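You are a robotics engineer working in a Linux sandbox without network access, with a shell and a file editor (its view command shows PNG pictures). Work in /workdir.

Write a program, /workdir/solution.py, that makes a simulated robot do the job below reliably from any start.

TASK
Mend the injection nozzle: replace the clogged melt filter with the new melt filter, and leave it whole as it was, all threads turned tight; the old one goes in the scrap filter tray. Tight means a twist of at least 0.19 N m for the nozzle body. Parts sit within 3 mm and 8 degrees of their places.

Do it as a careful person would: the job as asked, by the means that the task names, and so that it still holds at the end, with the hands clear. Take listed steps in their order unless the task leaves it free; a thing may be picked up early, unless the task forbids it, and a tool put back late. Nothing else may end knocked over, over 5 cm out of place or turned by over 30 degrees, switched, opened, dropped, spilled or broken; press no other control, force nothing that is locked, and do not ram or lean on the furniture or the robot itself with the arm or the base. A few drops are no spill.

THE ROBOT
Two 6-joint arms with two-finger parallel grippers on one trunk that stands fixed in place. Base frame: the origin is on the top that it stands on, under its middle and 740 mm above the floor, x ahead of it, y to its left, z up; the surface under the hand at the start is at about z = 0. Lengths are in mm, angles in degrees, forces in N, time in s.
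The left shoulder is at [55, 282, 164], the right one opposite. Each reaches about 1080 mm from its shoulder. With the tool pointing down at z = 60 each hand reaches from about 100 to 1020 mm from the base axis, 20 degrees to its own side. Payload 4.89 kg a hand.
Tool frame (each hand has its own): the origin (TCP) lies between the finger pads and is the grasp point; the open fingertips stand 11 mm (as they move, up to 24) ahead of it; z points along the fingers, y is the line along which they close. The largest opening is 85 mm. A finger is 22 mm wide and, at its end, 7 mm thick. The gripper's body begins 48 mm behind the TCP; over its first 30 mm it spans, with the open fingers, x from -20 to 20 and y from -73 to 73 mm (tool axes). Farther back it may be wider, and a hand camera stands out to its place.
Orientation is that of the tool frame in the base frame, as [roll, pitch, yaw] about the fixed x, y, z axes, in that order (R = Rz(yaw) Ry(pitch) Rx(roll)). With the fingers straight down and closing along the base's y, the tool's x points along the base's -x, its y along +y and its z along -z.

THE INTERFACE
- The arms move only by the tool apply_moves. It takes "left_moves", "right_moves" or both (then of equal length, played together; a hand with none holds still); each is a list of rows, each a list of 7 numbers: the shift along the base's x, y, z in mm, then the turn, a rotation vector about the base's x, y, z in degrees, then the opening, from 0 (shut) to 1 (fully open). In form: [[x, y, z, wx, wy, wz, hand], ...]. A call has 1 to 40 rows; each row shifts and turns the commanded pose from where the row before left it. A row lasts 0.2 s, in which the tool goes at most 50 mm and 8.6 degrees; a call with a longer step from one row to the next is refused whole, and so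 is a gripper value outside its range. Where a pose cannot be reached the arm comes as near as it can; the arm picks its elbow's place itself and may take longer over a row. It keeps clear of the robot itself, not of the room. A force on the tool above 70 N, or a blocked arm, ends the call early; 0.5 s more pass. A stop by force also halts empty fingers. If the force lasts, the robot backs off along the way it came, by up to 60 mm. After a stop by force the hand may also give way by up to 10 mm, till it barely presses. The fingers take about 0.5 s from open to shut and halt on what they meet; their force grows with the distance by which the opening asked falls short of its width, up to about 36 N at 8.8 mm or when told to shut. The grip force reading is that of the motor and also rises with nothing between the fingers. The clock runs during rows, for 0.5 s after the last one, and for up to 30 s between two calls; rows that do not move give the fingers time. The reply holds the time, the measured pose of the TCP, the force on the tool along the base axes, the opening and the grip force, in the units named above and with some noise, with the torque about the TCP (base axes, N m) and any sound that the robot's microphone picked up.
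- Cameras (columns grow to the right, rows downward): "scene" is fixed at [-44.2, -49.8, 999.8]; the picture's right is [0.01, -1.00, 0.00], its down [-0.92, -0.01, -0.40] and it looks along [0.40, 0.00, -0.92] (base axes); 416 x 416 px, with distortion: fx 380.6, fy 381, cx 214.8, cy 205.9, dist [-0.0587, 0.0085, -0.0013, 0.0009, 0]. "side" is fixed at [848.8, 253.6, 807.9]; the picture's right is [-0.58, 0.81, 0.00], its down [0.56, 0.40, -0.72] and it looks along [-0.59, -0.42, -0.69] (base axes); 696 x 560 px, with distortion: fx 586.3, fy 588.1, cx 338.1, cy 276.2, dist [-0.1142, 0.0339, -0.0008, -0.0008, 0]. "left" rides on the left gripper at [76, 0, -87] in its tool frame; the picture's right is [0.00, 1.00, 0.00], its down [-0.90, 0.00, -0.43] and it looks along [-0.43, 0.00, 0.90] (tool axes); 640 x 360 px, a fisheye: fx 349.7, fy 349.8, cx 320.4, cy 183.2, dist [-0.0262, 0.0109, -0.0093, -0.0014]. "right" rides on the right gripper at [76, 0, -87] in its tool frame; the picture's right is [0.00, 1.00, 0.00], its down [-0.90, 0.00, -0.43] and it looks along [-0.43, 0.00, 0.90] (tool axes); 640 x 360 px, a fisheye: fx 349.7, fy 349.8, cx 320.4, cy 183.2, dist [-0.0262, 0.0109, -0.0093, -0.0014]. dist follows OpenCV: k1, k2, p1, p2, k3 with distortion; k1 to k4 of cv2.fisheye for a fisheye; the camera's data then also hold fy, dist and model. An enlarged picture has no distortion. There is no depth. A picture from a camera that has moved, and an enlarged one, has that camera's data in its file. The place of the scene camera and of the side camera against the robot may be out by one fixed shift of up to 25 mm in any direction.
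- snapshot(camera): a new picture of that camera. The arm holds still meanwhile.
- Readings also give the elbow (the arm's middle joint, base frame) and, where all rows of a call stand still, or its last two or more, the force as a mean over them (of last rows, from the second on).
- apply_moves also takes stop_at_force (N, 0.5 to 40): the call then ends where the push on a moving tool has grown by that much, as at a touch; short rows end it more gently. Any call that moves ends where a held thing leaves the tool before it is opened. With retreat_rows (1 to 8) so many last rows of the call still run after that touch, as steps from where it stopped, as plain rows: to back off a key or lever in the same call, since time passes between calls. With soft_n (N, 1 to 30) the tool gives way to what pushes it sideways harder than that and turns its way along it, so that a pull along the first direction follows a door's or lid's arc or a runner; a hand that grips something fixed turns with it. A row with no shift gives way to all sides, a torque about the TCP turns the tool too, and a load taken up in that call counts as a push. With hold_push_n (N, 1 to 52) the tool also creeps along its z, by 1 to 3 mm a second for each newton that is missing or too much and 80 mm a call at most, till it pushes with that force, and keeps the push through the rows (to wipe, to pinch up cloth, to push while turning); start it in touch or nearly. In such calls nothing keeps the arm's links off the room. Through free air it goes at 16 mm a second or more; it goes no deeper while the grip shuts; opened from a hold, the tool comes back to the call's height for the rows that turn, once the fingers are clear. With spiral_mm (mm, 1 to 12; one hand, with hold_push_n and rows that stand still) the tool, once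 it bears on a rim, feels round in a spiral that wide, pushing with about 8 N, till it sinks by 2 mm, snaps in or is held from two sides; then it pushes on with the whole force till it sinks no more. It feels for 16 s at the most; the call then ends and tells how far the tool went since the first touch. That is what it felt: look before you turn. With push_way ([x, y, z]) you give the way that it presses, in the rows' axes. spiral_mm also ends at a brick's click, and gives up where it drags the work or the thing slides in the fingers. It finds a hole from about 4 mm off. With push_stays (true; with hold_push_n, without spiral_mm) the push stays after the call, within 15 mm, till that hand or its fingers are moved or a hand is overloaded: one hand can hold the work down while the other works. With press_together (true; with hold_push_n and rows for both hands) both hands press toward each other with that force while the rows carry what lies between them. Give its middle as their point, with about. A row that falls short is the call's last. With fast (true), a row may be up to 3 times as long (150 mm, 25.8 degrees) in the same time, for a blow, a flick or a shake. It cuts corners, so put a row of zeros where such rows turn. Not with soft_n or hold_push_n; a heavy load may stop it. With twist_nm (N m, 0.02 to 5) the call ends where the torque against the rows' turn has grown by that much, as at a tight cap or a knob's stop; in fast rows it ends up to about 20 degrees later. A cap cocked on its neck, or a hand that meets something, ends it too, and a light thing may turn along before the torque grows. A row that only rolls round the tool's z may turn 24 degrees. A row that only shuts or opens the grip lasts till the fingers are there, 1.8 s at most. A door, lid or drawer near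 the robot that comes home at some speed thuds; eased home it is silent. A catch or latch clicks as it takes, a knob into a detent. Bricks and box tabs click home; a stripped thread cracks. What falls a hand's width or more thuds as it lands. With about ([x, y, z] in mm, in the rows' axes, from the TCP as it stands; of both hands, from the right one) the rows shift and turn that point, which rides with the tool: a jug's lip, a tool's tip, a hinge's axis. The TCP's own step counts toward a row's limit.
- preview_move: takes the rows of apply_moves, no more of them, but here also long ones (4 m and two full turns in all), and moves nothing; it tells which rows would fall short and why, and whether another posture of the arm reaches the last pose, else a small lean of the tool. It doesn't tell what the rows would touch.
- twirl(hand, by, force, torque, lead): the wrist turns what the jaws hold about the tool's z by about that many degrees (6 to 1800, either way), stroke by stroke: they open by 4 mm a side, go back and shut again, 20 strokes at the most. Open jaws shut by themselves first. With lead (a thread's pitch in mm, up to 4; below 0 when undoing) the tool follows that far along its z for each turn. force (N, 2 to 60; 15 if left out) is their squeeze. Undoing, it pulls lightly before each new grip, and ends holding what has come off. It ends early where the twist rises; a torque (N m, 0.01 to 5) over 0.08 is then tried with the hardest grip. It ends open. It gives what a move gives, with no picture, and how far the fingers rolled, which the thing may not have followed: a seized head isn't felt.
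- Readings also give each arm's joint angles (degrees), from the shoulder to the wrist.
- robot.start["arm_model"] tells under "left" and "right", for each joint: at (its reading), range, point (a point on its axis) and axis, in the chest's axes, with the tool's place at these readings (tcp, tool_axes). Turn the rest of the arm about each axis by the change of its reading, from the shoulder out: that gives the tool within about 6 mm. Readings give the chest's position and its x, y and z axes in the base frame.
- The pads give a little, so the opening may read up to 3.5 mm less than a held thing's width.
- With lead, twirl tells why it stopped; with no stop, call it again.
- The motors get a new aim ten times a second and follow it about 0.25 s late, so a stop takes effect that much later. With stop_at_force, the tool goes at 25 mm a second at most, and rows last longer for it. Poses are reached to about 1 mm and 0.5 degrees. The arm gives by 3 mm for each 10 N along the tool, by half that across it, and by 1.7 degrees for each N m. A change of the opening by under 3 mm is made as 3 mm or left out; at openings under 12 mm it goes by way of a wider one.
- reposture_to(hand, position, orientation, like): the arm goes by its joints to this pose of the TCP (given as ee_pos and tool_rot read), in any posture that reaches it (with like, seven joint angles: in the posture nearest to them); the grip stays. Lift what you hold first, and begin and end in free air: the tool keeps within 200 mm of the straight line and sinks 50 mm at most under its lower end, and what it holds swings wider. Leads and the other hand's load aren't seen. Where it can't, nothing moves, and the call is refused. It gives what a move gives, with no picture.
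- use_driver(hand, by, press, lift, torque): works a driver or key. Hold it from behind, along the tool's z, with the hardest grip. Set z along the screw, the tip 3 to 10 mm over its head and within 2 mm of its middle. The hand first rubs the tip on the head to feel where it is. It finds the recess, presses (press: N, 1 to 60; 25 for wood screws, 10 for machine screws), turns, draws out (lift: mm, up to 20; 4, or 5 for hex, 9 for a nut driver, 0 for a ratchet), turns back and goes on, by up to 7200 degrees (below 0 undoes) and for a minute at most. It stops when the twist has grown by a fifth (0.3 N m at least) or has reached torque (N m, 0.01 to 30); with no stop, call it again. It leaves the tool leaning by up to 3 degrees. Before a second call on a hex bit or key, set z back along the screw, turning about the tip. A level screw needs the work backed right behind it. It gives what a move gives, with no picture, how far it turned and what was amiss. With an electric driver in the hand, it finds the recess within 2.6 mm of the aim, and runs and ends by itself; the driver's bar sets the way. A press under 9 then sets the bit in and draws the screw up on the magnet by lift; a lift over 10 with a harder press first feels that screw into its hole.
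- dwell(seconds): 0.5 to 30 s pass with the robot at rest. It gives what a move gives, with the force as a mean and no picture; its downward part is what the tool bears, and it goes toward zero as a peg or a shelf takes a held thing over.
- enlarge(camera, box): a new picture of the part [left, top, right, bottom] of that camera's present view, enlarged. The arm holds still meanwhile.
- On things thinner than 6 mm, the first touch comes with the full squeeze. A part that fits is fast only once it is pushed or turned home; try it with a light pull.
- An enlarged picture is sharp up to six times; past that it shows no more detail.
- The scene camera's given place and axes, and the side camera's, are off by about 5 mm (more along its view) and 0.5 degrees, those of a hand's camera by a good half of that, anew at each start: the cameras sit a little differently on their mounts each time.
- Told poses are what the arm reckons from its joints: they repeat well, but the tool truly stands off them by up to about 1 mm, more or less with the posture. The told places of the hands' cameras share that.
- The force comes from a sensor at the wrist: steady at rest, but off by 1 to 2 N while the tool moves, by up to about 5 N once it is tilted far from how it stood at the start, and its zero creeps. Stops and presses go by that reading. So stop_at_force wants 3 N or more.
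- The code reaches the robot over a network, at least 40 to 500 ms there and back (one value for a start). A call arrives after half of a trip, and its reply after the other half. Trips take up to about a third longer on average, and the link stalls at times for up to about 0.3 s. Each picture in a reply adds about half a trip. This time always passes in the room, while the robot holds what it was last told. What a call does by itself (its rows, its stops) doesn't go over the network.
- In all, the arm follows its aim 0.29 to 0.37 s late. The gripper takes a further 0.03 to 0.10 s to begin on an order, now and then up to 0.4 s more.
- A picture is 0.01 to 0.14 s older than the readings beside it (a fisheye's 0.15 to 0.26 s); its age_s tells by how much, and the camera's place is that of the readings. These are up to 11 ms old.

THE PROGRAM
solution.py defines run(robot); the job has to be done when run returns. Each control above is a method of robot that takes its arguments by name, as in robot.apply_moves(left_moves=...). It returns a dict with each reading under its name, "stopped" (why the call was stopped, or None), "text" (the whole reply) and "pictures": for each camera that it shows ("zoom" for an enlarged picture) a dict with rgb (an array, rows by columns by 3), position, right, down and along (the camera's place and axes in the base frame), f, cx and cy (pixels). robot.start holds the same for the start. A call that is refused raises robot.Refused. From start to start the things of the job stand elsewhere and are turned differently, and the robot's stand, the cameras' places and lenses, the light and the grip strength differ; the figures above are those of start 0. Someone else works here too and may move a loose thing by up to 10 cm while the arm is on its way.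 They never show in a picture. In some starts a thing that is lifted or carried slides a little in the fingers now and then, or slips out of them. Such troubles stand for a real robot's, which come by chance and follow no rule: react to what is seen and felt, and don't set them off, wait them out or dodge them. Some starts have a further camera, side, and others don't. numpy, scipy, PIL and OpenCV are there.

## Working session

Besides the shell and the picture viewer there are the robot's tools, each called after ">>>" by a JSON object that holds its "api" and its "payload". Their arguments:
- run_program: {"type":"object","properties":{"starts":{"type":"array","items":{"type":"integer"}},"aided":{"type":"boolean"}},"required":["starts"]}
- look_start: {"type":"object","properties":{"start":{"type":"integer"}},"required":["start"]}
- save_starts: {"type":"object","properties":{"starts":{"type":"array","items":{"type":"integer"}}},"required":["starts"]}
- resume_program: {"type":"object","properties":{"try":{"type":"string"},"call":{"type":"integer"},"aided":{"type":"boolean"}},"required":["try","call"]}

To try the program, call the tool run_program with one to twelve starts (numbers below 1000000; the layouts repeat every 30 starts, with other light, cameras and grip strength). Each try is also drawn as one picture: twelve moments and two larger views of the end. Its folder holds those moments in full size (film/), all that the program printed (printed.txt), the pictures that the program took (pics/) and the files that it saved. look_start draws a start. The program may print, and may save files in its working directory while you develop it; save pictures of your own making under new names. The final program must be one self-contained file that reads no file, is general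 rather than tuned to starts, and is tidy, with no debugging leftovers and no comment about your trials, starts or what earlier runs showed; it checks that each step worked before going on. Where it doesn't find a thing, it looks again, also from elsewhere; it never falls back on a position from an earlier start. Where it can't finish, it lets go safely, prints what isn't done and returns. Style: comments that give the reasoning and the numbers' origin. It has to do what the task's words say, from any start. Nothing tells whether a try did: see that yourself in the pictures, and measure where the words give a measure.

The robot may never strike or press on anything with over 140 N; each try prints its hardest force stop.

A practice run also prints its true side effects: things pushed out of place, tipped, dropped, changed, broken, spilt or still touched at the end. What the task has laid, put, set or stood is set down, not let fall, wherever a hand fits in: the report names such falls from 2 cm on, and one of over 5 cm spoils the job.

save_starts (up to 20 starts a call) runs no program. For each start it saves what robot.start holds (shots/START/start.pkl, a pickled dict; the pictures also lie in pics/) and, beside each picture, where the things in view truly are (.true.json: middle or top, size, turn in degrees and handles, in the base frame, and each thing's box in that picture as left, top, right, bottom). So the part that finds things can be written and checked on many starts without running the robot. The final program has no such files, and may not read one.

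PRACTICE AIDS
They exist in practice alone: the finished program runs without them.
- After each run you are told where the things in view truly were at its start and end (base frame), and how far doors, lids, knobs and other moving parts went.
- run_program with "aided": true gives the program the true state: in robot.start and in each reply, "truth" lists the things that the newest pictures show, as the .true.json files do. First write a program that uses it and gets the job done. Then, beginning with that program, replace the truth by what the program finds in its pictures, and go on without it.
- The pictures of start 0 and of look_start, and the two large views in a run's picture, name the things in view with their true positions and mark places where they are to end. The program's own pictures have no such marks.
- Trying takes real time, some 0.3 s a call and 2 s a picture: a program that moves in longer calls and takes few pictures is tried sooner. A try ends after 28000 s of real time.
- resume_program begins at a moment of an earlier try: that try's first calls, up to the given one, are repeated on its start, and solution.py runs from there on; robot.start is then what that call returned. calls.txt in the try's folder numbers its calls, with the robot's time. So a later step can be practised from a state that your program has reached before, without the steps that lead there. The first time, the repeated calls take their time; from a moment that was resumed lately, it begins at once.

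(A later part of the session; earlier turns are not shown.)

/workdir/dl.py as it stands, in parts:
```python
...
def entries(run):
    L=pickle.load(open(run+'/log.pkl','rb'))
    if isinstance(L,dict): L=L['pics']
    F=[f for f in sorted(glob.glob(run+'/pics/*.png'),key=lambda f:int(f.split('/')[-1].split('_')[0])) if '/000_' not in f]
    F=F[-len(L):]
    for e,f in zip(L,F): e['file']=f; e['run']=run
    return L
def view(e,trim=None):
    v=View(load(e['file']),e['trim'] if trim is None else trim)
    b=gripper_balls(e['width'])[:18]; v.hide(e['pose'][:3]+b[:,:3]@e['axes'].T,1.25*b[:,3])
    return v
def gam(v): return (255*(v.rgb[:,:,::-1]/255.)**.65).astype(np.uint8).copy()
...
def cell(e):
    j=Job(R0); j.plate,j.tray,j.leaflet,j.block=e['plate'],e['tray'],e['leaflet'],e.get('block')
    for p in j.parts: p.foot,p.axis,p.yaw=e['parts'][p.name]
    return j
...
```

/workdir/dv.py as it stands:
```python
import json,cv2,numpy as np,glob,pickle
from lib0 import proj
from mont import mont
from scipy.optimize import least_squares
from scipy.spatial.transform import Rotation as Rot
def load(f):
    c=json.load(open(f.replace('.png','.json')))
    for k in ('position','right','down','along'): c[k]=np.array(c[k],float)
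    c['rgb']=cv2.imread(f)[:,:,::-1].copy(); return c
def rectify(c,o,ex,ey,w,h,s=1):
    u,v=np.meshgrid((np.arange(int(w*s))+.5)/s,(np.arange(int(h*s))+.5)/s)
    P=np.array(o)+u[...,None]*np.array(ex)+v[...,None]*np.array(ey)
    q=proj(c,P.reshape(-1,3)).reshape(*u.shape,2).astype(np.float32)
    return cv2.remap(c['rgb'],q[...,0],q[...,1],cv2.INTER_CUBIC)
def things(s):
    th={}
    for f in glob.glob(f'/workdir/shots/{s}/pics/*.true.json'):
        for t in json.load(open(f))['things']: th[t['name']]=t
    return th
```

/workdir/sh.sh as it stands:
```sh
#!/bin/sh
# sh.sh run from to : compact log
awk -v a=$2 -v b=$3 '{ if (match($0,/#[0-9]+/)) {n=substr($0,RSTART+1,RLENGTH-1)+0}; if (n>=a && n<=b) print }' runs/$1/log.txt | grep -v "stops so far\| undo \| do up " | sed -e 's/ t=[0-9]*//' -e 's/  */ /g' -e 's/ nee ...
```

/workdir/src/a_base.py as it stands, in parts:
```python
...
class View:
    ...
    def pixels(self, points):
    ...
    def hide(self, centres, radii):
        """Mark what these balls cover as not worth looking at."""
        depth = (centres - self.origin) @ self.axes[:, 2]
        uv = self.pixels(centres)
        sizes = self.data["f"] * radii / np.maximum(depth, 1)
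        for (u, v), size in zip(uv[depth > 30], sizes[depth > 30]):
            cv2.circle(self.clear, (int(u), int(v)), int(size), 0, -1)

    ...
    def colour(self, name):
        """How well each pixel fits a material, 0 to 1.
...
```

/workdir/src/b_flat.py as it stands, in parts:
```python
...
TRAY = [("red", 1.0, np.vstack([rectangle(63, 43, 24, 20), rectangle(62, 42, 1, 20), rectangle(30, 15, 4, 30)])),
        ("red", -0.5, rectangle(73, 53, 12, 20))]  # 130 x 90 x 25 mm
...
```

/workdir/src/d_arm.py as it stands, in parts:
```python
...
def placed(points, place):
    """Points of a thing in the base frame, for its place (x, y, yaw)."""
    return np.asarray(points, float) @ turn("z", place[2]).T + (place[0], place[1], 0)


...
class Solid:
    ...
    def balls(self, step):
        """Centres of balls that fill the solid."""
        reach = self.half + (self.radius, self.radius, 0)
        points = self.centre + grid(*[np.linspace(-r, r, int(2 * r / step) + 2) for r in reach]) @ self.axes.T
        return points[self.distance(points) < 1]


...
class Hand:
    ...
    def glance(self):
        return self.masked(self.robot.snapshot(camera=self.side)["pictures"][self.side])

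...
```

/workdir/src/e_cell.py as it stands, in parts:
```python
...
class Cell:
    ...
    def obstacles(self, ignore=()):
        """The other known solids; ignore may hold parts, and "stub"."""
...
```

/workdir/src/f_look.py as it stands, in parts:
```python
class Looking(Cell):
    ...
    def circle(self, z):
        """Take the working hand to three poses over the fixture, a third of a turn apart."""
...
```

```bash
cd /workdir && cat > /tmp/a.py <<'E'
from dl import *
L=entries('runs/030_start35')
ims=[]
for e in L:
    if e['n'] in (89,166,406):
        v=view(e); im=gam(v)
        for m,w,p in TRAY:
            for x,y in v.pixels(placed(p,(989.5,36.6,112.5))): cv2.circle(im,(int(x),int(y)),2,(0,255,0) if w>0 else (255,0,0),-1)
        print(e['n'],e['pose'],v.table)
        ims.append(np.vstack([im,cv2.cvtColor((v.colour('red')*v.clear*255).astype(np.uint8),cv2.COLOR_GRAY2BGR)]))
cv2.imwrite('v/a.png',np.hstack(ims))
E
PYTHONPATH=. python3 /tmp/a.py
```

```text
Traceback (most recent call last):
  File "/tmp/a.py", line 1, in <module>
    from dl import *
  File "/workdir/dl.py", line 1, in <module>
    import pickle,glob,json,cv2,numpy as np
ModuleNotFoundError: No module named 'cv2'
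```

View /workdir/v/a.png

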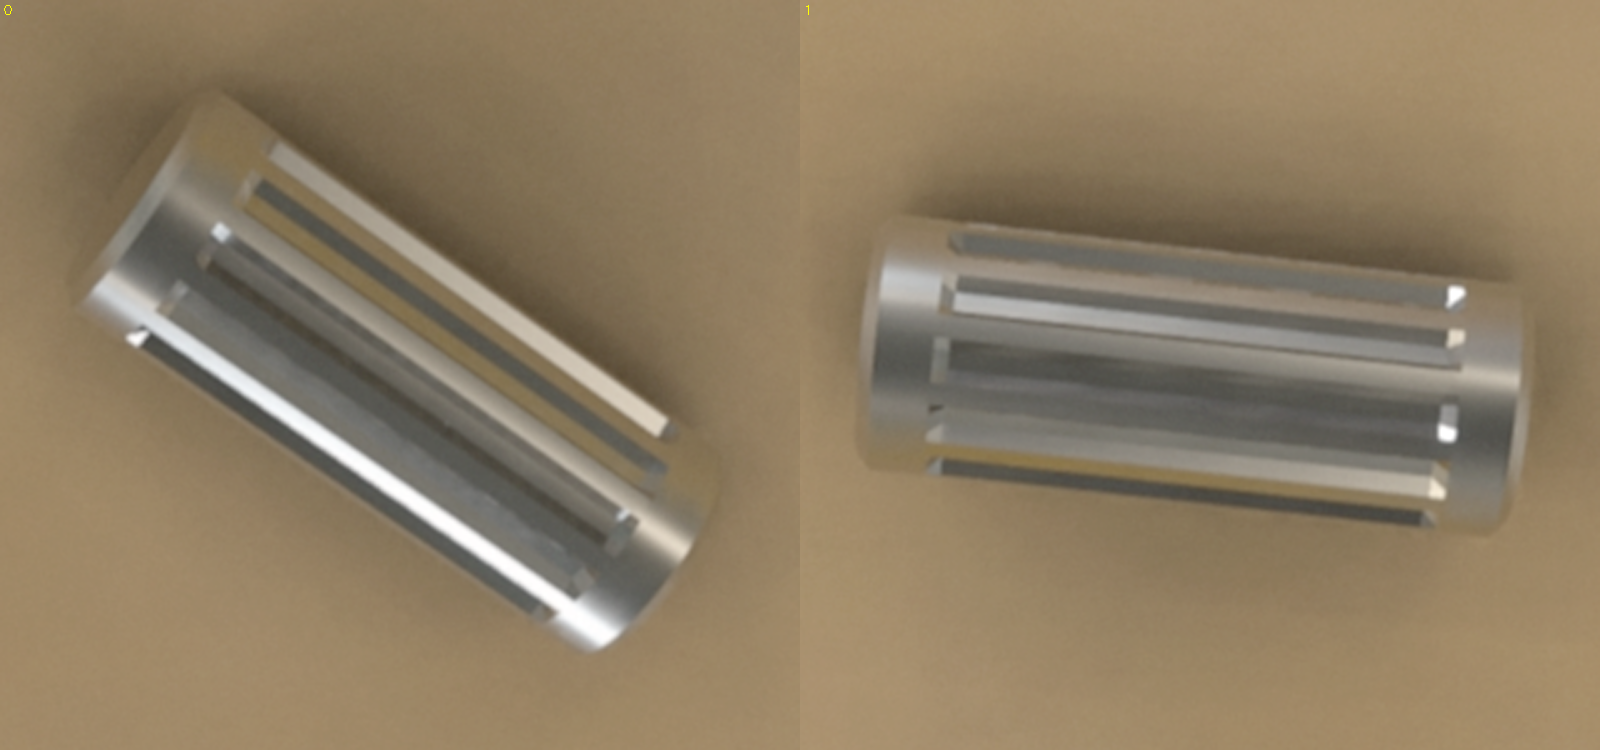

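```bash
cd /workdir && cp /tmp/a.py w1.py && python3 w1.py
```

```text
89 [ 989.3    36.9    91.5  -131.49   40.2 ] [0.22, 0.42, 4.7]
166 [935.9   88.   206.3  135.37  20.  ] [0.22, 0.42, 4.7]
406 [ 975.4    30.9    92.3  -131.16   39.9 ] [0.22, 0.42, 4.7]
```

View /workdir/v/a.png

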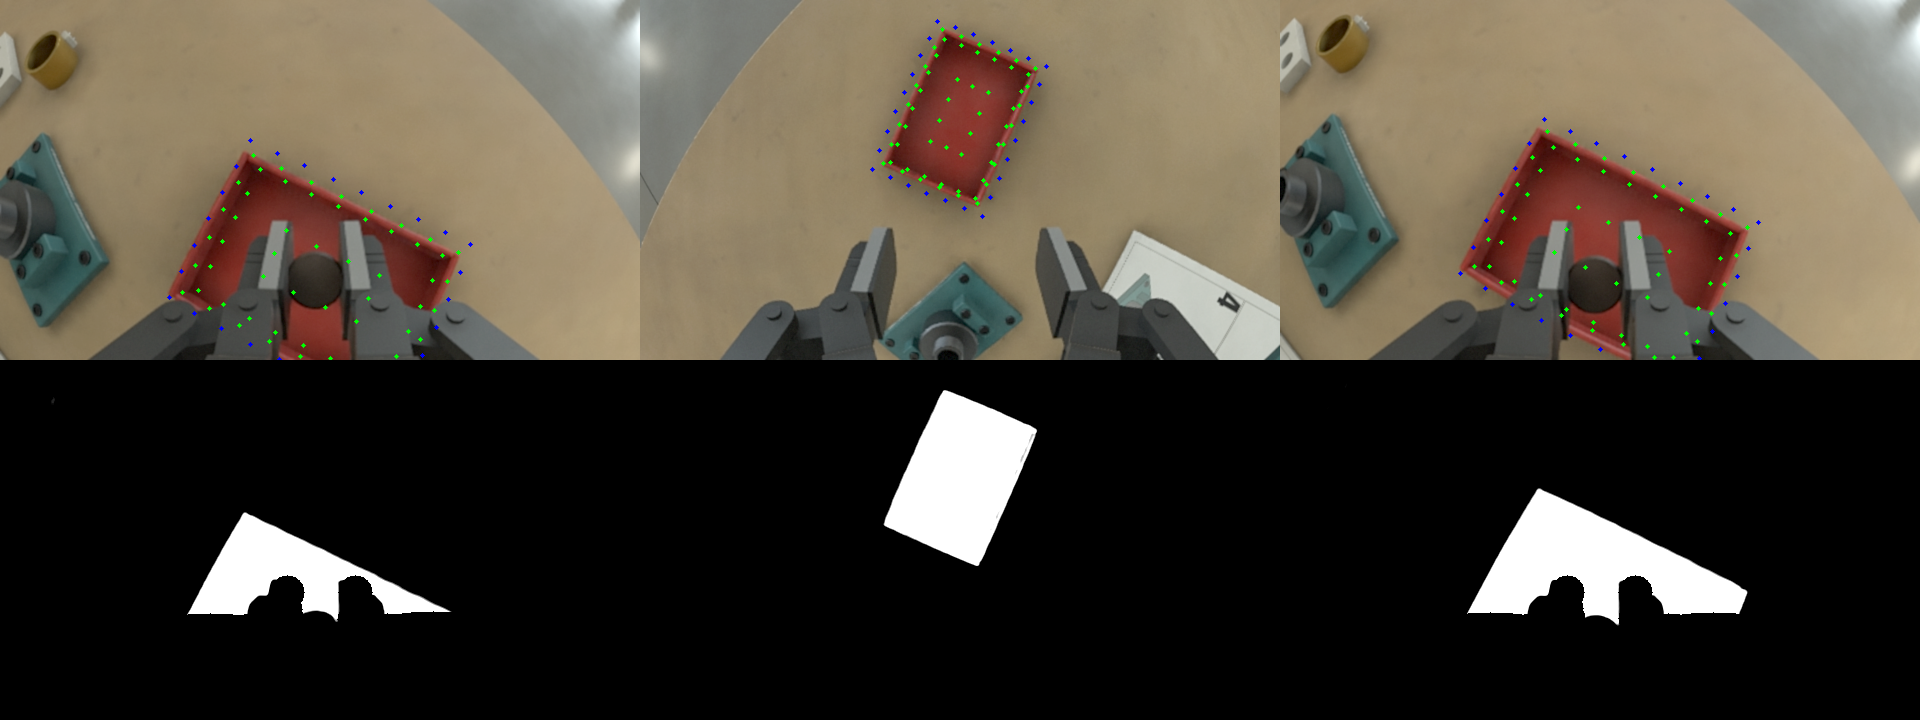

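```bash
cd /workdir && ./sh.sh 030_start35 430 600 | grep "tray\|FAILED\|STEP\|STOP" | head -24; echo; ./sh.sh 030_start30 119 226 t | cut -c1-125
```

```text
#430 tray [959.5 49.1 22.5] 0.40 known [989.5 36.6 112.5] 0.27 TRUE [988, 38, 4] yaw 112 tilt None
#430 tray [959.5 49.1 22.5] 0.40 TRUE [988, 38, 4] yaw 112 tilt None
#436 tray [989.5 36.6 112.5] 0.94 TRUE [988, 38, 4] yaw 112 tilt None
#436 FAILED scrap_old_filter the scrap tray does not stay put

#119 found clogged filter [239.7 42.1 8.4 20. -4.8] 0.44 TRUE [241, 41, 9] yaw 111 tilt 90
#119 burnt 1.00
#120 travel left [ 258.2 48.9 83.5 -160. -22.5] room 12.00
#127 took clogged filter 22.10 [-0.2 -0.1 1.9 -0.4 0.1] [-0.1 2.7 11.4]
#128 lifted clogged filter [-0.1 1.3 -1.1] 22.10 None
#128 travel left [ 209.3 -189.7 50. -168.9 -22.4] room 8.00
#133 travel left [ 191.1 -193.6 220. -20.6 0. ] room 12.00
#136 candidate [ 209.1 -193.6 9. 15. 0. 0.4]
#136 travel left [ 209.1 -193.6 149. -19.1 0. ] room 12.00
#139 travel left [ 209.1 -193.6 149. -169.1 0. ] room 12.00
#142 found clogged filter [ 212.4 -190.8 8.5 190.4 0.2] 0.48 TRUE [213, -191, 9] yaw 101 tilt 90
#142 burnt 1.00
#143 travel left [ 159.2 -200.6 70.2 -169.6 45. ] room 12.00
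#143 travel right [ 194. -890. 440. -90. 0.] room -11.21
#143 travel left [530. 286. 440. 0. 0.] room 12.00
#145 travel right [ 194. -890. 440. -90. 0.] room 12.00
#147 travel left [ 159.2 -200.6 70.2 -169.6 45. ] room 12.00
#153 took clogged filter 21.40 [ 0.1 -0.7 2.1 0. 0. ] [0.5 0.6 7.9]
#154 lifted clogged filter [ 0.4 0.2 -2.7] 21.40 None
#154 parking clogged filter [ 227.4 -180.9 35. -153.9 -45. ]
#154 travel left [ 227.4 -180.9 49. -153.9 -45. ] room 10.63
#158 lowered clogged filter 8.15 [ 227.5 -181.5 42.2 -154.4 -45. ] [0. 2.9 1.7] 21.40 True
#161 measured clogged filter [ 208.3 -191.5 0. ] 0.70 off [-1. -1.2 0. ] TRUE [210, -191, 23] yaw 34 tilt 0
#162 travel left [ 208.3 -191.5 116. -154.1 0. ] room 12.00
#165 measured clogged filter [ 210.5 -189.9 0. ] 0.62 off [2.2 1.6 0. ] TRUE [210, -191, 23] yaw 34 tilt 0
#169 FAILED scrap_old_filter the clogged filter is not where it was
#170 travel left [ 210.5 -189.9 220. -3.8 0. ] room 12.00
#173 candidate [ 207.5 -189.9 23. 0. 90. 0.4]
#173 travel left [ 207.5 -189.9 163. -4.1 0. ] room 12.00
#176 travel left [ 207.5 -189.9 163. -154.1 0. ] room 12.00
#179 found clogged filter [ 209.8 -190.3 22.9 0. 90. ] 0.32 TRUE [210, -191, 23] yaw 34 tilt 0
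#179 burnt 0.74
#180 travel left [ 209.8 -190.3 116. -123.9 0. ] room 12.00
#183 measured clogged filter [ 209.8 -190. 0. ] 0.65 off [0. 0.2 0. ] TRUE [210, -191, 23] yaw 34 tilt 0
#187 FAILED scrap_old_filter the clogged filter is not where it was
#188 travel left [ 209.8 -190. 220. 26.1 0. ] room 12.00
#191 candidate [ 209.8 -190. 23. 0. 90. 0.4]
#191 travel left [ 209.8 -190. 163. 26.1 0. ] room 12.00
#194 travel left [ 209.8 -190. 163. -123.9 0. ] room 12.00
#197 found clogged filter [ 209.6 -190. 22.9 0. 90. ] 0.43 TRUE [210, -191, 23] yaw 34 tilt 0
#197 burnt 0.71
#198 travel left [ 209.6 -190. 116. -93.9 0. ] room 12.00
#201 measured clogged filter [ 209.6 -190.1 0. ] 0.64 off [ 0. -0.1 0. ] TRUE [210, -191, 23] yaw 34 tilt 0
#205 FAILED scrap_old_filter the clogged filter is not where it was
#206 travel left [ 209.6 -190.1 220. 56.1 0. ] room 12.00
#209 candidate [ 209.6 -190.1 23. 0. 90. 0.5]
#209 travel left [ 209.6 -190.1 163. 56.1 0. ] room 12.00
#212 travel left [ 209.6 -190.1 163. -93.9 0. ] room 12.00
#215 found clogged filter [ 209.6 -190.3 23.4 0. 90. ] 0.50 TRUE [210, -191, 23] yaw 34 tilt 0
#215 burnt 0.87
#216 travel left [ 209.6 -190.3 116. -63.9 0. ] room 12.00
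#219 measured clogged filter [ 209.6 -190.1 0. ] 0.63 off [0. 0.2 0. ] TRUE [210, -191, 23] yaw 34 tilt 0
#222 took clogged filter 17.50 [-0.3 0.1 -0.7 0. -0.1] [ 0.5 0.5 -0.1]
#223 lifted clogged filter [ 0.2 0.1 -1.2] 17.50 None
#223 travel left [206.8 105.3 92. -42.3 -0.1] room 12.00
#226 tray [101.8 -62.2 97.5] 0.40 known [206.8 105.3 101.2] 0.00 TRUE [133, -83, 4] yaw -33 tilt None
#226 tray [101.8 -62.2 97.5] 0.40 TRUE [133, -83, 4] yaw -33 tilt None
#226 travel left [ 206.8 105.3 220. -192.3 0. ] room 12.00
```

View /workdir/runs/030_start30/film.png

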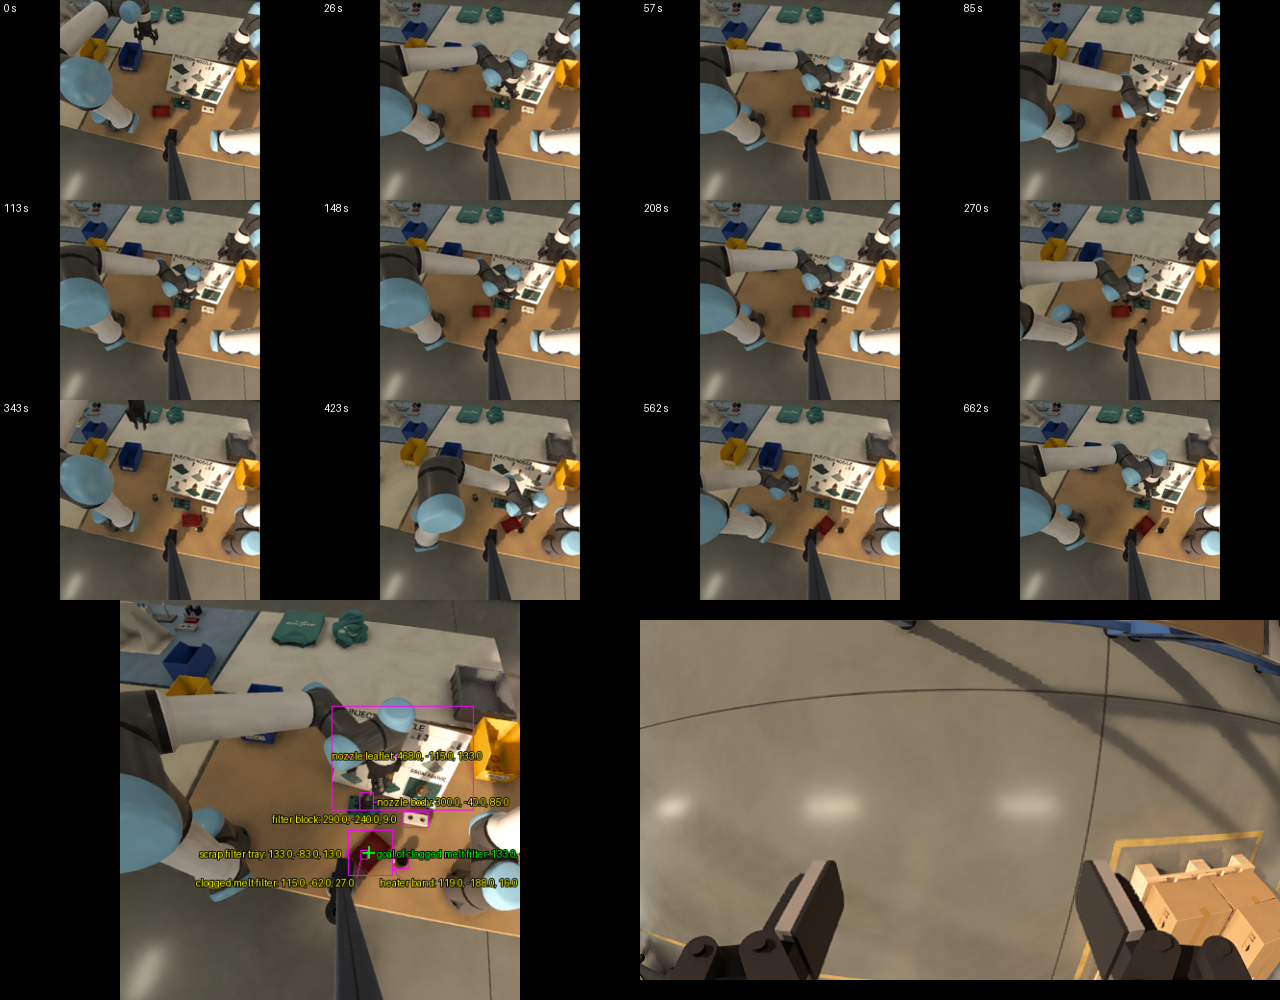

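```bash
cd /workdir && for s in 41 44 48 55 59; do echo "=== $s"; grep -n "LETGO\|FAILED\|STOP\|END\| found \|took\|band yaw" runs/030_start$s/log.txt | grep -v "took nozzle body 34" | sed -e 's/ t=[0-9]*//' -e 's/  */ /g' -e 's/^[0-9]*://' -e 's/\(took [a-z]* [a-z]* [0-9.]*\).*/\1/' | uniq | cut -c1-130 | head -42; done
```

```text
=== 41
#28 found new filter [930.6 168.9 23.5 0. 90. ] 0.61 TRUE [930.0, 169.0, 23.0] yaw -81.0 tilt 0
#37 took heater band 42.50
#88 took clogged filter 17.60
#91 LETGO clogged filter [901.3 92.1 61.3] 0.00
#91 FAILED scrap_old_filter the clogged filter left the fingers
#105 found clogged filter [962.5 104.2 12.5 269.2 -0.2] 0.54 TRUE [962.0, 104.0, 9.0] yaw 179.0 tilt 90
#105 FAILED scrap_old_filter neither hand reaches the clogged filter
END calls 106 real 459 cpu 49 MB 315
=== 44
#29 found new filter [ 92.5 -153.7 22.6 0. 90. ] 0.49 TRUE [93.0, -154.0, 23.0] yaw 7.0 tilt 0
#36 took heater band 42.90
#51 took nozzle body 35.00
#57 took nozzle body 35.00
#62 took nozzle body 35.00
 #73 STOP stopped in row 5 (left hand): the held thing left the tool; the commanded pose is now the measured one
#73 FAILED take_off_body the nozzle body left the fingers
#83 found nozzle body [241.2 83.6 29.5 0. 90. ] 0.01 TRUE [288.0, 271.0, 19.0] yaw 56.0 tilt 94
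#89 found nozzle body [169.5 143.9 48.5 0. 90. ] 0.02 TRUE [288.0, 271.0, 19.0] yaw 56.0 tilt 94
#95 found nozzle body [206.4 68.1 34.3 0. 90. ] 0.07 TRUE [288.0, 271.0, 19.0] yaw 56.0 tilt 94
#104 found nozzle body [240.8 82.7 29.1 0. 90. ] 0.02 TRUE [288.0, 271.0, 19.0] yaw 56.0 tilt 94
#110 found nozzle body [165.2 142.9 55.3 0. 90. ] 0.02 TRUE [288.0, 271.0, 19.0] yaw 56.0 tilt 94
#116 found nozzle body [151. 221.4 53.8 0. 90. ] 0.05 TRUE [288.0, 271.0, 19.0] yaw 56.0 tilt 94
#125 found nozzle body [287.7 271.3 17. 324. -2.8] 0.43 TRUE [288.0, 271.0, 19.0] yaw 56.0 tilt 94
#132 took clogged filter 17.50
#147 took new filter 17.90
#150 LETGO new filter [160.1 -49.5 55.1] 0.00
#150 FAILED fit_new_filter the new filter left the fingers
#161 found new filter [177.3 -83.2 8.4 342.4 -1.6] 0.49 TRUE [179.0, -83.0, 9.0] yaw 72.0 tilt 90
#167 took new filter 17.90
#182 took new filter 17.90
#200 LETGO nozzle body [168.2 11.8 136. ] 0.00
#200 FAILED screw_on_body the nozzle body left the fingers
#211 found nozzle body [ 11.2 177.6 16.2 221.2 -1.9] 0.41 TRUE [12.0, 178.0, 19.0] yaw 129.0 tilt 94
 #238 STOP stopped in row 6 (left hand): the held thing left the tool; the commanded pose is now the measured one
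#238 FAILED screw_on_body the nozzle body left the fingers
#249 found nozzle body [ 118.1 -129.9 44.6 0. 90. ] 0.59 TRUE [119.0, -129.0, 45.0] yaw -149.0 tilt 0
#258 took nozzle body 35.00
 #264 STOP stopped in row 10 (left hand): it sank and bears again, or is held from two sides; the commanded pose is now the measur
#274 took nozzle body 35.00
#284 took nozzle body 35.00
#289 took nozzle body 35.00
#302 took heater band 42.90
#305 LETGO heater band [199.5 9.2 144.3] 0.00
#305 FAILED slide_on_band the heater band left the fingers
#312 found heater band [200. 7. 76.9 278.4 4. ] 0.25 TRUE [381.0, -112.0, 16.0] yaw -76.0 tilt 180
#321 found heater band [164.7 177.2 25.4 0. 90. ] 0.14 TRUE [381.0, -112.0, 16.0] yaw -76.0 tilt 180
#327 found heater band [156. 200.6 28.4 0. 90. ] 0.11 TRUE [381.0, -112.0, 16.0] yaw -76.0 tilt 180
#333 found heater band [187.6 169.3 -0.4 0. 90. ] 0.13 TRUE [381.0, -112.0, 16.0] yaw -76.0 tilt 180
#342 found heater band [156. 201.7 29.7 0. 90. ] 0.10 TRUE [381.0, -112.0, 16.0] yaw -76.0 tilt 180
#348 found heater band [164.4 177.7 21.8 0. 90. ] 0.14 TRUE [381.0, -112.0, 16.0] yaw -76.0 tilt 180
#354 found heater band [160.8 240.6 18.9 0. 90. ] 0.06 TRUE [381.0, -112.0, 16.0] yaw -76.0 tilt 180
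=== 48
#29 found new filter [ 192.9 -137.5 23.2 0. 90. ] 0.45 TRUE [194.0, -137.0, 23.0] yaw 80.0 tilt 0
#36 took heater band 42.80
#39 LETGO heater band [187.6 -24.2 142.6] 0.00
#39 FAILED take_off_band the heater band left the fingers
#46 found heater band [199.5 -40.6 78.4 0. 90. ] 0.56 TRUE [197.0, -40.0, 78.0] yaw -90.0 tilt 0
#57 took heater band 42.80
#92 LETGO nozzle body [192.6 70. 81.1] 0.00
#92 FAILED take_off_body the nozzle body left the fingers
#103 found nozzle body [216.9 32.2 43. 0. 90. ] 0.05 TRUE [288.0, 111.0, 19.0] yaw 169.0 tilt 94
#109 found nozzle body [ 82. 225.1 56.9 0. 90. ] 0.04 TRUE [288.0, 111.0, 19.0] yaw 169.0 tilt 94
#115 found nozzle body [ 99.7 106.3 48.4 0. 90. ] 0.07 TRUE [288.0, 111.0, 19.0] yaw 169.0 tilt 94
#124 found nozzle body [86.8 99.6 34. 0. 90. ] 0.09 TRUE [288.0, 111.0, 19.0] yaw 169.0 tilt 94
#130 found nozzle body [ 83.2 227.6 52.5 0. 90. ] 0.02 TRUE [288.0, 111.0, 19.0] yaw 169.0 tilt 94
#136 found nozzle body [187. 38. 45.8 0. 90. ] 0.08 TRUE [288.0, 111.0, 19.0] yaw 169.0 tilt 94
#145 found nozzle body [270.1 47.8 44. 76.4 -4.2] 0.03 TRUE [288.0, 111.0, 19.0] yaw 169.0 tilt 94
#151 found nozzle body [212. 31.7 51.3 0. 90. ] 0.06 TRUE [288.0, 111.0, 19.0] yaw 169.0 tilt 94
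#157 found nozzle body [107.5 107.8 59.4 0. 90. ] 0.10 TRUE [288.0, 111.0, 19.0] yaw 169.0 tilt 94
#166 found nozzle body [ 54.4 354.9 44.9 0. 90. ] 0.05 TRUE [288.0, 111.0, 19.0] yaw 169.0 tilt 94
 #168 STOP stopped in row 23 (left hand): the force on the tool passed its limit at 107 N (the readings are from after the stop); 
#168 FAILED take_off_body the left arm did not get where it was sent (stopped in row 23 (left hand): the force on th
#177 found nozzle body [159.2 -25.1 53.2 0. 90. ] 0.02 TRUE [288.0, 111.0, 19.0] yaw 169.0 tilt 94
#183 found nozzle body [137.1 52.6 33.9 139. -3. ] 0.07 TRUE [288.0, 111.0, 19.0] yaw 169.0 tilt 94
#189 found nozzle body [131. 143.2 56.9 0. 90. ] 0.02 TRUE [288.0, 111.0, 19.0] yaw 169.0 tilt 94
#198 found nozzle body [188.2 10.2 41.5 0. 90. ] 0.20 TRUE [288.0, 111.0, 19.0] yaw 169.0 tilt 94
#204 found nozzle body [180.4 -30.8 44.8 91.2 -1.8] 0.03 TRUE [288.0, 111.0, 19.0] yaw 169.0 tilt 94
#210 found nozzle body [208.5 30.8 37.1 0. 90. ] 0.03 TRUE [288.0, 111.0, 19.0] yaw 169.0 tilt 94
#219 found nozzle body [199.5 27. 50.4 0. 90. ] 0.02 TRUE [288.0, 111.0, 19.0] yaw 169.0 tilt 94
#225 found nozzle body [258.3 -47.3 28.5 0. 90. ] 0.05 TRUE [288.0, 111.0, 19.0] yaw 169.0 tilt 94
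#231 found nozzle body [256.6 34. 53.6 0. 90. ] 0.04 TRUE [288.0, 111.0, 19.0] yaw 169.0 tilt 94
#240 found nozzle body [366.6 202.5 15.2 -2.6 -0.3] 0.14 TRUE [288.0, 111.0, 19.0] yaw 169.0 tilt 94
#246 found nozzle body [112.1 145.5 39.7 0. 90. ] 0.10 TRUE [288.0, 111.0, 19.0] yaw 169.0 tilt 94
#252 found nozzle body [106.4 113.9 49.3 0. 90. ] 0.04 TRUE [288.0, 111.0, 19.0] yaw 169.0 tilt 94
#262 found nozzle body [-125.7 -22.8 45.8 26.6 4.5] 0.06 TRUE [288.0, 111.0, 19.0] yaw 169.0 tilt 94
#268 found nozzle body [-17.9 256. 47.6 0. 90. ] 0.01 TRUE [288.0, 111.0, 19.0] yaw 169.0 tilt 94
#274 found nozzle body [ 3.8 243.6 49.9 0. 90. ] 0.04 TRUE [288.0, 111.0, 19.0] yaw 169.0 tilt 94
#283 found nozzle body [ 57.9 133.1 40.9 0. 90. ] 0.05 TRUE [288.0, 111.0, 19.0] yaw 169.0 tilt 94
#289 found nozzle body [180.4 -37.4 34.8 275.8 -2.3] 0.10 TRUE [288.0, 111.0, 19.0] yaw 169.0 tilt 94
#295 found nozzle body [138.1 -2.3 34.8 0. 90. ] 0.06 TRUE [288.0, 111.0, 19.0] yaw 169.0 tilt 94
#304 found nozzle body [186.5 -67.6 56.6 70.2 75.8] 0.09 TRUE [288.0, 111.0, 19.0] yaw 169.0 tilt 94
#310 found nozzle body [170.6 -71.4 42.3 0. 90. ] 0.09 TRUE [288.0, 111.0, 19.0] yaw 169.0 tilt 94
#316 found nozzle body [ 166.8 -118.9 41.9 321.6 0. ] 0.03 TRUE [288.0, 111.0, 19.0] yaw 169.0 tilt 94
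#325 found nozzle body [201.7 -23.7 52.2 0. 90. ] 0.18 TRUE [288.0, 111.0, 19.0] yaw 169.0 tilt 94
=== 55
#40 found new filter [ 221. -381.4 21.3 0. 90. ] 0.59 TRUE [222.0, -381.0, 23.0] yaw 104.0 tilt 0
#49 took heater band 42.80
#50 LETGO heater band [ 299.7 -140.1 108.4] 26.80
#50 FAILED take_off_band the heater band left the fingers
#60 found heater band [ 298.8 -141.1 79.6 0. 90. ] 0.51 TRUE [297.0, -140.0, 78.0] yaw -91.0 tilt 0
#70 took heater band 42.80
#106 LETGO nozzle body [ 298.6 -140.6 104.1] 0.00
#106 FAILED take_off_body the nozzle body left the fingers
#113 found nozzle body [ 299.2 -140.9 90.4 0. 90. ] 0.68 TRUE [300.0, -140.0, 91.0] yaw -69.0 tilt 0
#137 took clogged filter 18.00
#138 LETGO clogged filter kept
 #141 STOP stopped in row 5 (left hand): the held thing left the tool; the commanded pose is now the measured one
#141 FAILED scrap_old_filter the clogged filter left the fingers
#152 found clogged filter [289.4 -3.1 8.8 86.2 0.2] 0.42 TRUE [290.0, -2.0, 9.0] yaw 176.0 tilt 90
#159 took clogged filter 18.00
#176 took clogged filter 17.60
#192 took new filter 18.00
 #218 STOP stopped in row 10 (left hand): it sank and bears again, or is held from two sides; the commanded pose is now the measur
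#259 took heater band 42.80
 #267 STOP stopped in row 10 (left hand): it sank and bears again, or is held from two sides; the commanded pose is now the measur
#271 FAILED slide_on_band the heater band did not stay where it was put
#277 found heater band [ 294.6 -144.2 72.5 0. 90. ] 0.24 TRUE [222.0, -36.0, 16.0] yaw -91.0 tilt 0
#286 found heater band [225.3 48.1 7.9 0. 90. ] 0.17 TRUE [222.0, -36.0, 16.0] yaw -91.0 tilt 0
#292 found heater band [180.2 57.5 7.6 0. 90. ] 0.11 TRUE [222.0, -36.0, 16.0] yaw -91.0 tilt 0
#298 found heater band [ 320.2 -266.9 13.3 0. 90. ] 0.10 TRUE [222.0, -36.0, 16.0] yaw -91.0 tilt 0
#307 found heater band [225.6 48.1 5. 0. 90. ] 0.19 TRUE [222.0, -36.0, 16.0] yaw -91.0 tilt 0
#313 found heater band [180.5 57.8 7.6 0. 90. ] 0.15 TRUE [222.0, -36.0, 16.0] yaw -91.0 tilt 0
#319 found heater band [143.1 68.9 3.9 0. 90. ] 0.07 TRUE [222.0, -36.0, 16.0] yaw -91.0 tilt 0
#328 found heater band [276.9 103.4 -0.2 0. 90. ] 0.11 TRUE [222.0, -36.0, 16.0] yaw -91.0 tilt 0
#337 found heater band [232.2 137.8 -0.9 0. 90. ] 0.12 TRUE [222.0, -36.0, 16.0] yaw -91.0 tilt 0
#343 found heater band [281.3 130.1 2.9 0. 90. ] 0.15 TRUE [222.0, -36.0, 16.0] yaw -91.0 tilt 0
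#349 found heater band [275.2 98.2 5.4 0. 90. ] 0.10 TRUE [222.0, -36.0, 16.0] yaw -91.0 tilt 0
#358 found heater band [193.9 117.9 4.4 0. 90. ] 0.11 TRUE [222.0, -36.0, 16.0] yaw -91.0 tilt 0
#364 found heater band [222.8 49. 7.9 0. 90. ] 0.19 TRUE [222.0, -36.0, 16.0] yaw -91.0 tilt 0
#373 found heater band [ 88.2 -226.9 14.9 0. 90. ] 0.61 TRUE [222.0, -36.0, 16.0] yaw -91.0 tilt 0
#383 took heater band 42.80
#392 band yaw 170.00 180.00
#401 took heater band 42.80
#405 band yaw 178.00 180.00
END calls 407 real 1389 cpu 164 MB 316
=== 59
#29 found new filter [ 280.7 -236. 22.9 0. 90. ] 0.50 TRUE [281.0, -237.0, 23.0] yaw -164.0 tilt 0
#37 took heater band 42.80
#89 took clogged filter 18.00
#90 LETGO clogged filter [ 249.8 -139.4 69.5] 0.00
#90 FAILED scrap_old_filter the clogged filter left the fingers
 #92 STOP stopped in row 3 (left hand): the held thing left the tool; the commanded pose is now the measured one
#98 found clogged filter [ 249.2 -139.2 64.2 0. 90. ] 0.52 TRUE [250.0, -140.0, 65.0] yaw -90.0 tilt 0
#106 took clogged filter 17.60
#122 took new filter 18.00
#125 LETGO new filter [ 259.3 -171.6 63.6] 0.00
#125 FAILED fit_new_filter the new filter left the fingers
#138 found new filter [ 228.6 -177.6 39. 0. 90. ] 0.15 TRUE [309.0, -226.0, 9.0] yaw 177.0 tilt 90
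#144 found new filter [ 230.6 -104.8 49.8 0. 90. ] 0.14 TRUE [309.0, -226.0, 9.0] yaw 177.0 tilt 90
#150 found new filter [88.4 19.4 24.2 0. 90. ] 0.06 TRUE [309.0, -226.0, 9.0] yaw 177.0 tilt 90
#163 found new filter [ 103.5 -370.6 20.3 0. 90. ] 0.03 TRUE [309.0, -226.0, 9.0] yaw 177.0 tilt 90
#169 found new filter [215. -93.6 18.6 0. 90. ] 0.20 TRUE [309.0, -226.0, 9.0] yaw 177.0 tilt 90
#175 found new filter [ 216. -184.5 13.2 0. 90. ] 0.22 TRUE [309.0, -226.0, 9.0] yaw 177.0 tilt 90
#188 found new filter [ 157.3 -423.4 19.7 0. 90. ] 0.02 TRUE [309.0, -226.0, 9.0] yaw 177.0 tilt 90
#194 found new filter [ 122.8 -448.4 26.1 0. 90. ] 0.07 TRUE [309.0, -226.0, 9.0] yaw 177.0 tilt 90
#203 found new filter [ 325. -177. 16.1 87.6 4.5] 0.19 TRUE [309.0, -226.0, 9.0] yaw 177.0 tilt 90
#209 found new filter [259.7 86.3 31.9 0. 90. ] 0.01 TRUE [309.0, -226.0, 9.0] yaw 177.0 tilt 90
#215 found new filter [260.7 -67.1 36.8 0. 90. ] 0.10 TRUE [309.0, -226.0, 9.0] yaw 177.0 tilt 90
#226 found new filter [ 228.7 -169.3 26.5 0. 90. ] 0.23 TRUE [309.0, -226.0, 9.0] yaw 177.0 tilt 90
#236 found new filter [ 4.8 -375.1 6.7 229.8 2. ] 0.12 TRUE [309.0, -226.0, 9.0] yaw 177.0 tilt 90
#242 found new filter [64.6 40. 3.4 0. 90. ] 0.02 TRUE [309.0, -226.0, 9.0] yaw 177.0 tilt 90
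#251 found new filter [51.6 85.6 23.4 0. 90. ] 0.02 TRUE [309.0, -226.0, 9.0] yaw 177.0 tilt 90
#258 found new filter [ 10.2 -403.6 9.4 123.2 2.5] 0.06 TRUE [309.0, -226.0, 9.0] yaw 177.0 tilt 90
#268 found new filter [ 107.9 -374.6 21.5 0. 90. ] 0.03 TRUE [309.0, -226.0, 9.0] yaw 177.0 tilt 90
#281 found new filter [ 107.8 -369.2 26.5 0. 90. ] 0.07 TRUE [309.0, -226.0, 9.0] yaw 177.0 tilt 90
#287 found new filter [ 145.7 -265.4 26.4 0. 90. ] 0.01 TRUE [309.0, -226.0, 9.0] yaw 177.0 tilt 90
#293 found new filter [ -57.5 -348.2 22.3 0. 90. ] 0.01 TRUE [309.0, -226.0, 9.0] yaw 177.0 tilt 90
#307 found new filter [ 97.8 -549.5 24.6 0. 90. ] 0.01 TRUE [309.0, -226.0, 9.0] yaw 177.0 tilt 90
#317 found new filter [ 395.9 -438.8 20.3 0. 90. ] 0.01 TRUE [309.0, -226.0, 9.0] yaw 177.0 tilt 90
#323 found new filter [ 440.2 -419.8 25.1 0. 90. ] 0.01 TRUE [309.0, -226.0, 9.0] yaw 177.0 tilt 90
#323 FAILED fit_new_filter the new filter is not in sight
#335 found new filter [ 228.8 -170. 29.5 0. 90. ] 0.16 TRUE [309.0, -226.0, 9.0] yaw 177.0 tilt 90
#345 found new filter [ 319. -269.7 14.2 108.5 4.2] 0.11 TRUE [309.0, -226.0, 9.0] yaw 177.0 tilt 90
#355 found new filter [ 99.2 -366.1 23. 0. 90. ] 0.05 TRUE [309.0, -226.0, 9.0] yaw 177.0 tilt 90
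#367 found new filter [96.6 40.2 5. 0. 90. ] 0.10 TRUE [309.0, -226.0, 9.0] yaw 177.0 tilt 90
#375 found new filter [296.6 -91.1 30.8 0. 90. ] 0.06 TRUE [309.0, -226.0, 9.0] yaw 177.0 tilt 90
#381 found new filter [188.1 -18.9 16.6 0. 90. ] 0.04 TRUE [309.0, -226.0, 9.0] yaw 177.0 tilt 90
#392 found new filter [ 152.5 -404. 23.6 0. 90. ] 0.02 TRUE [309.0, -226.0, 9.0] yaw 177.0 tilt 90
```

```bash
cd /workdir && cat > w2.py <<'E'
from dl import *
import sys
ims=[]
for run,lo,name,pos in (('48',92,'nozzle body',(288,111,19)),('59',125,'new filter',(309,-226,9)),('55',271,'heater band',(88,-227,16)),('44',73,'nozzle body',(288,271,19))):
    L=[e for e in entries('runs/030_start'+run) if e['n']>lo and e['name']=='snapshot'][:3]
    row=[]
    for e in L:
        v=view(e); im=gam(v); j=cell(e)
        for s in j.obstacles(): v.hide(s.balls(10),7)
        im=(im*(0.55+0.45*v.clear[...,None])).astype(np.uint8)
        x,y=v.pixels(np.array(pos,float)); cv2.circle(im,(int(x),int(y)),35,(0,255,0),1)
        cv2.putText(im,'%s #%d'%(run,e['n']),(5,20),0,0.6,(0,255,255),2)
        row.append(im)
    ims.append(np.hstack(row))
cv2.imwrite('v/a.png',np.vstack(ims))
E
python3 w2.py
```

```text
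(no output)
```

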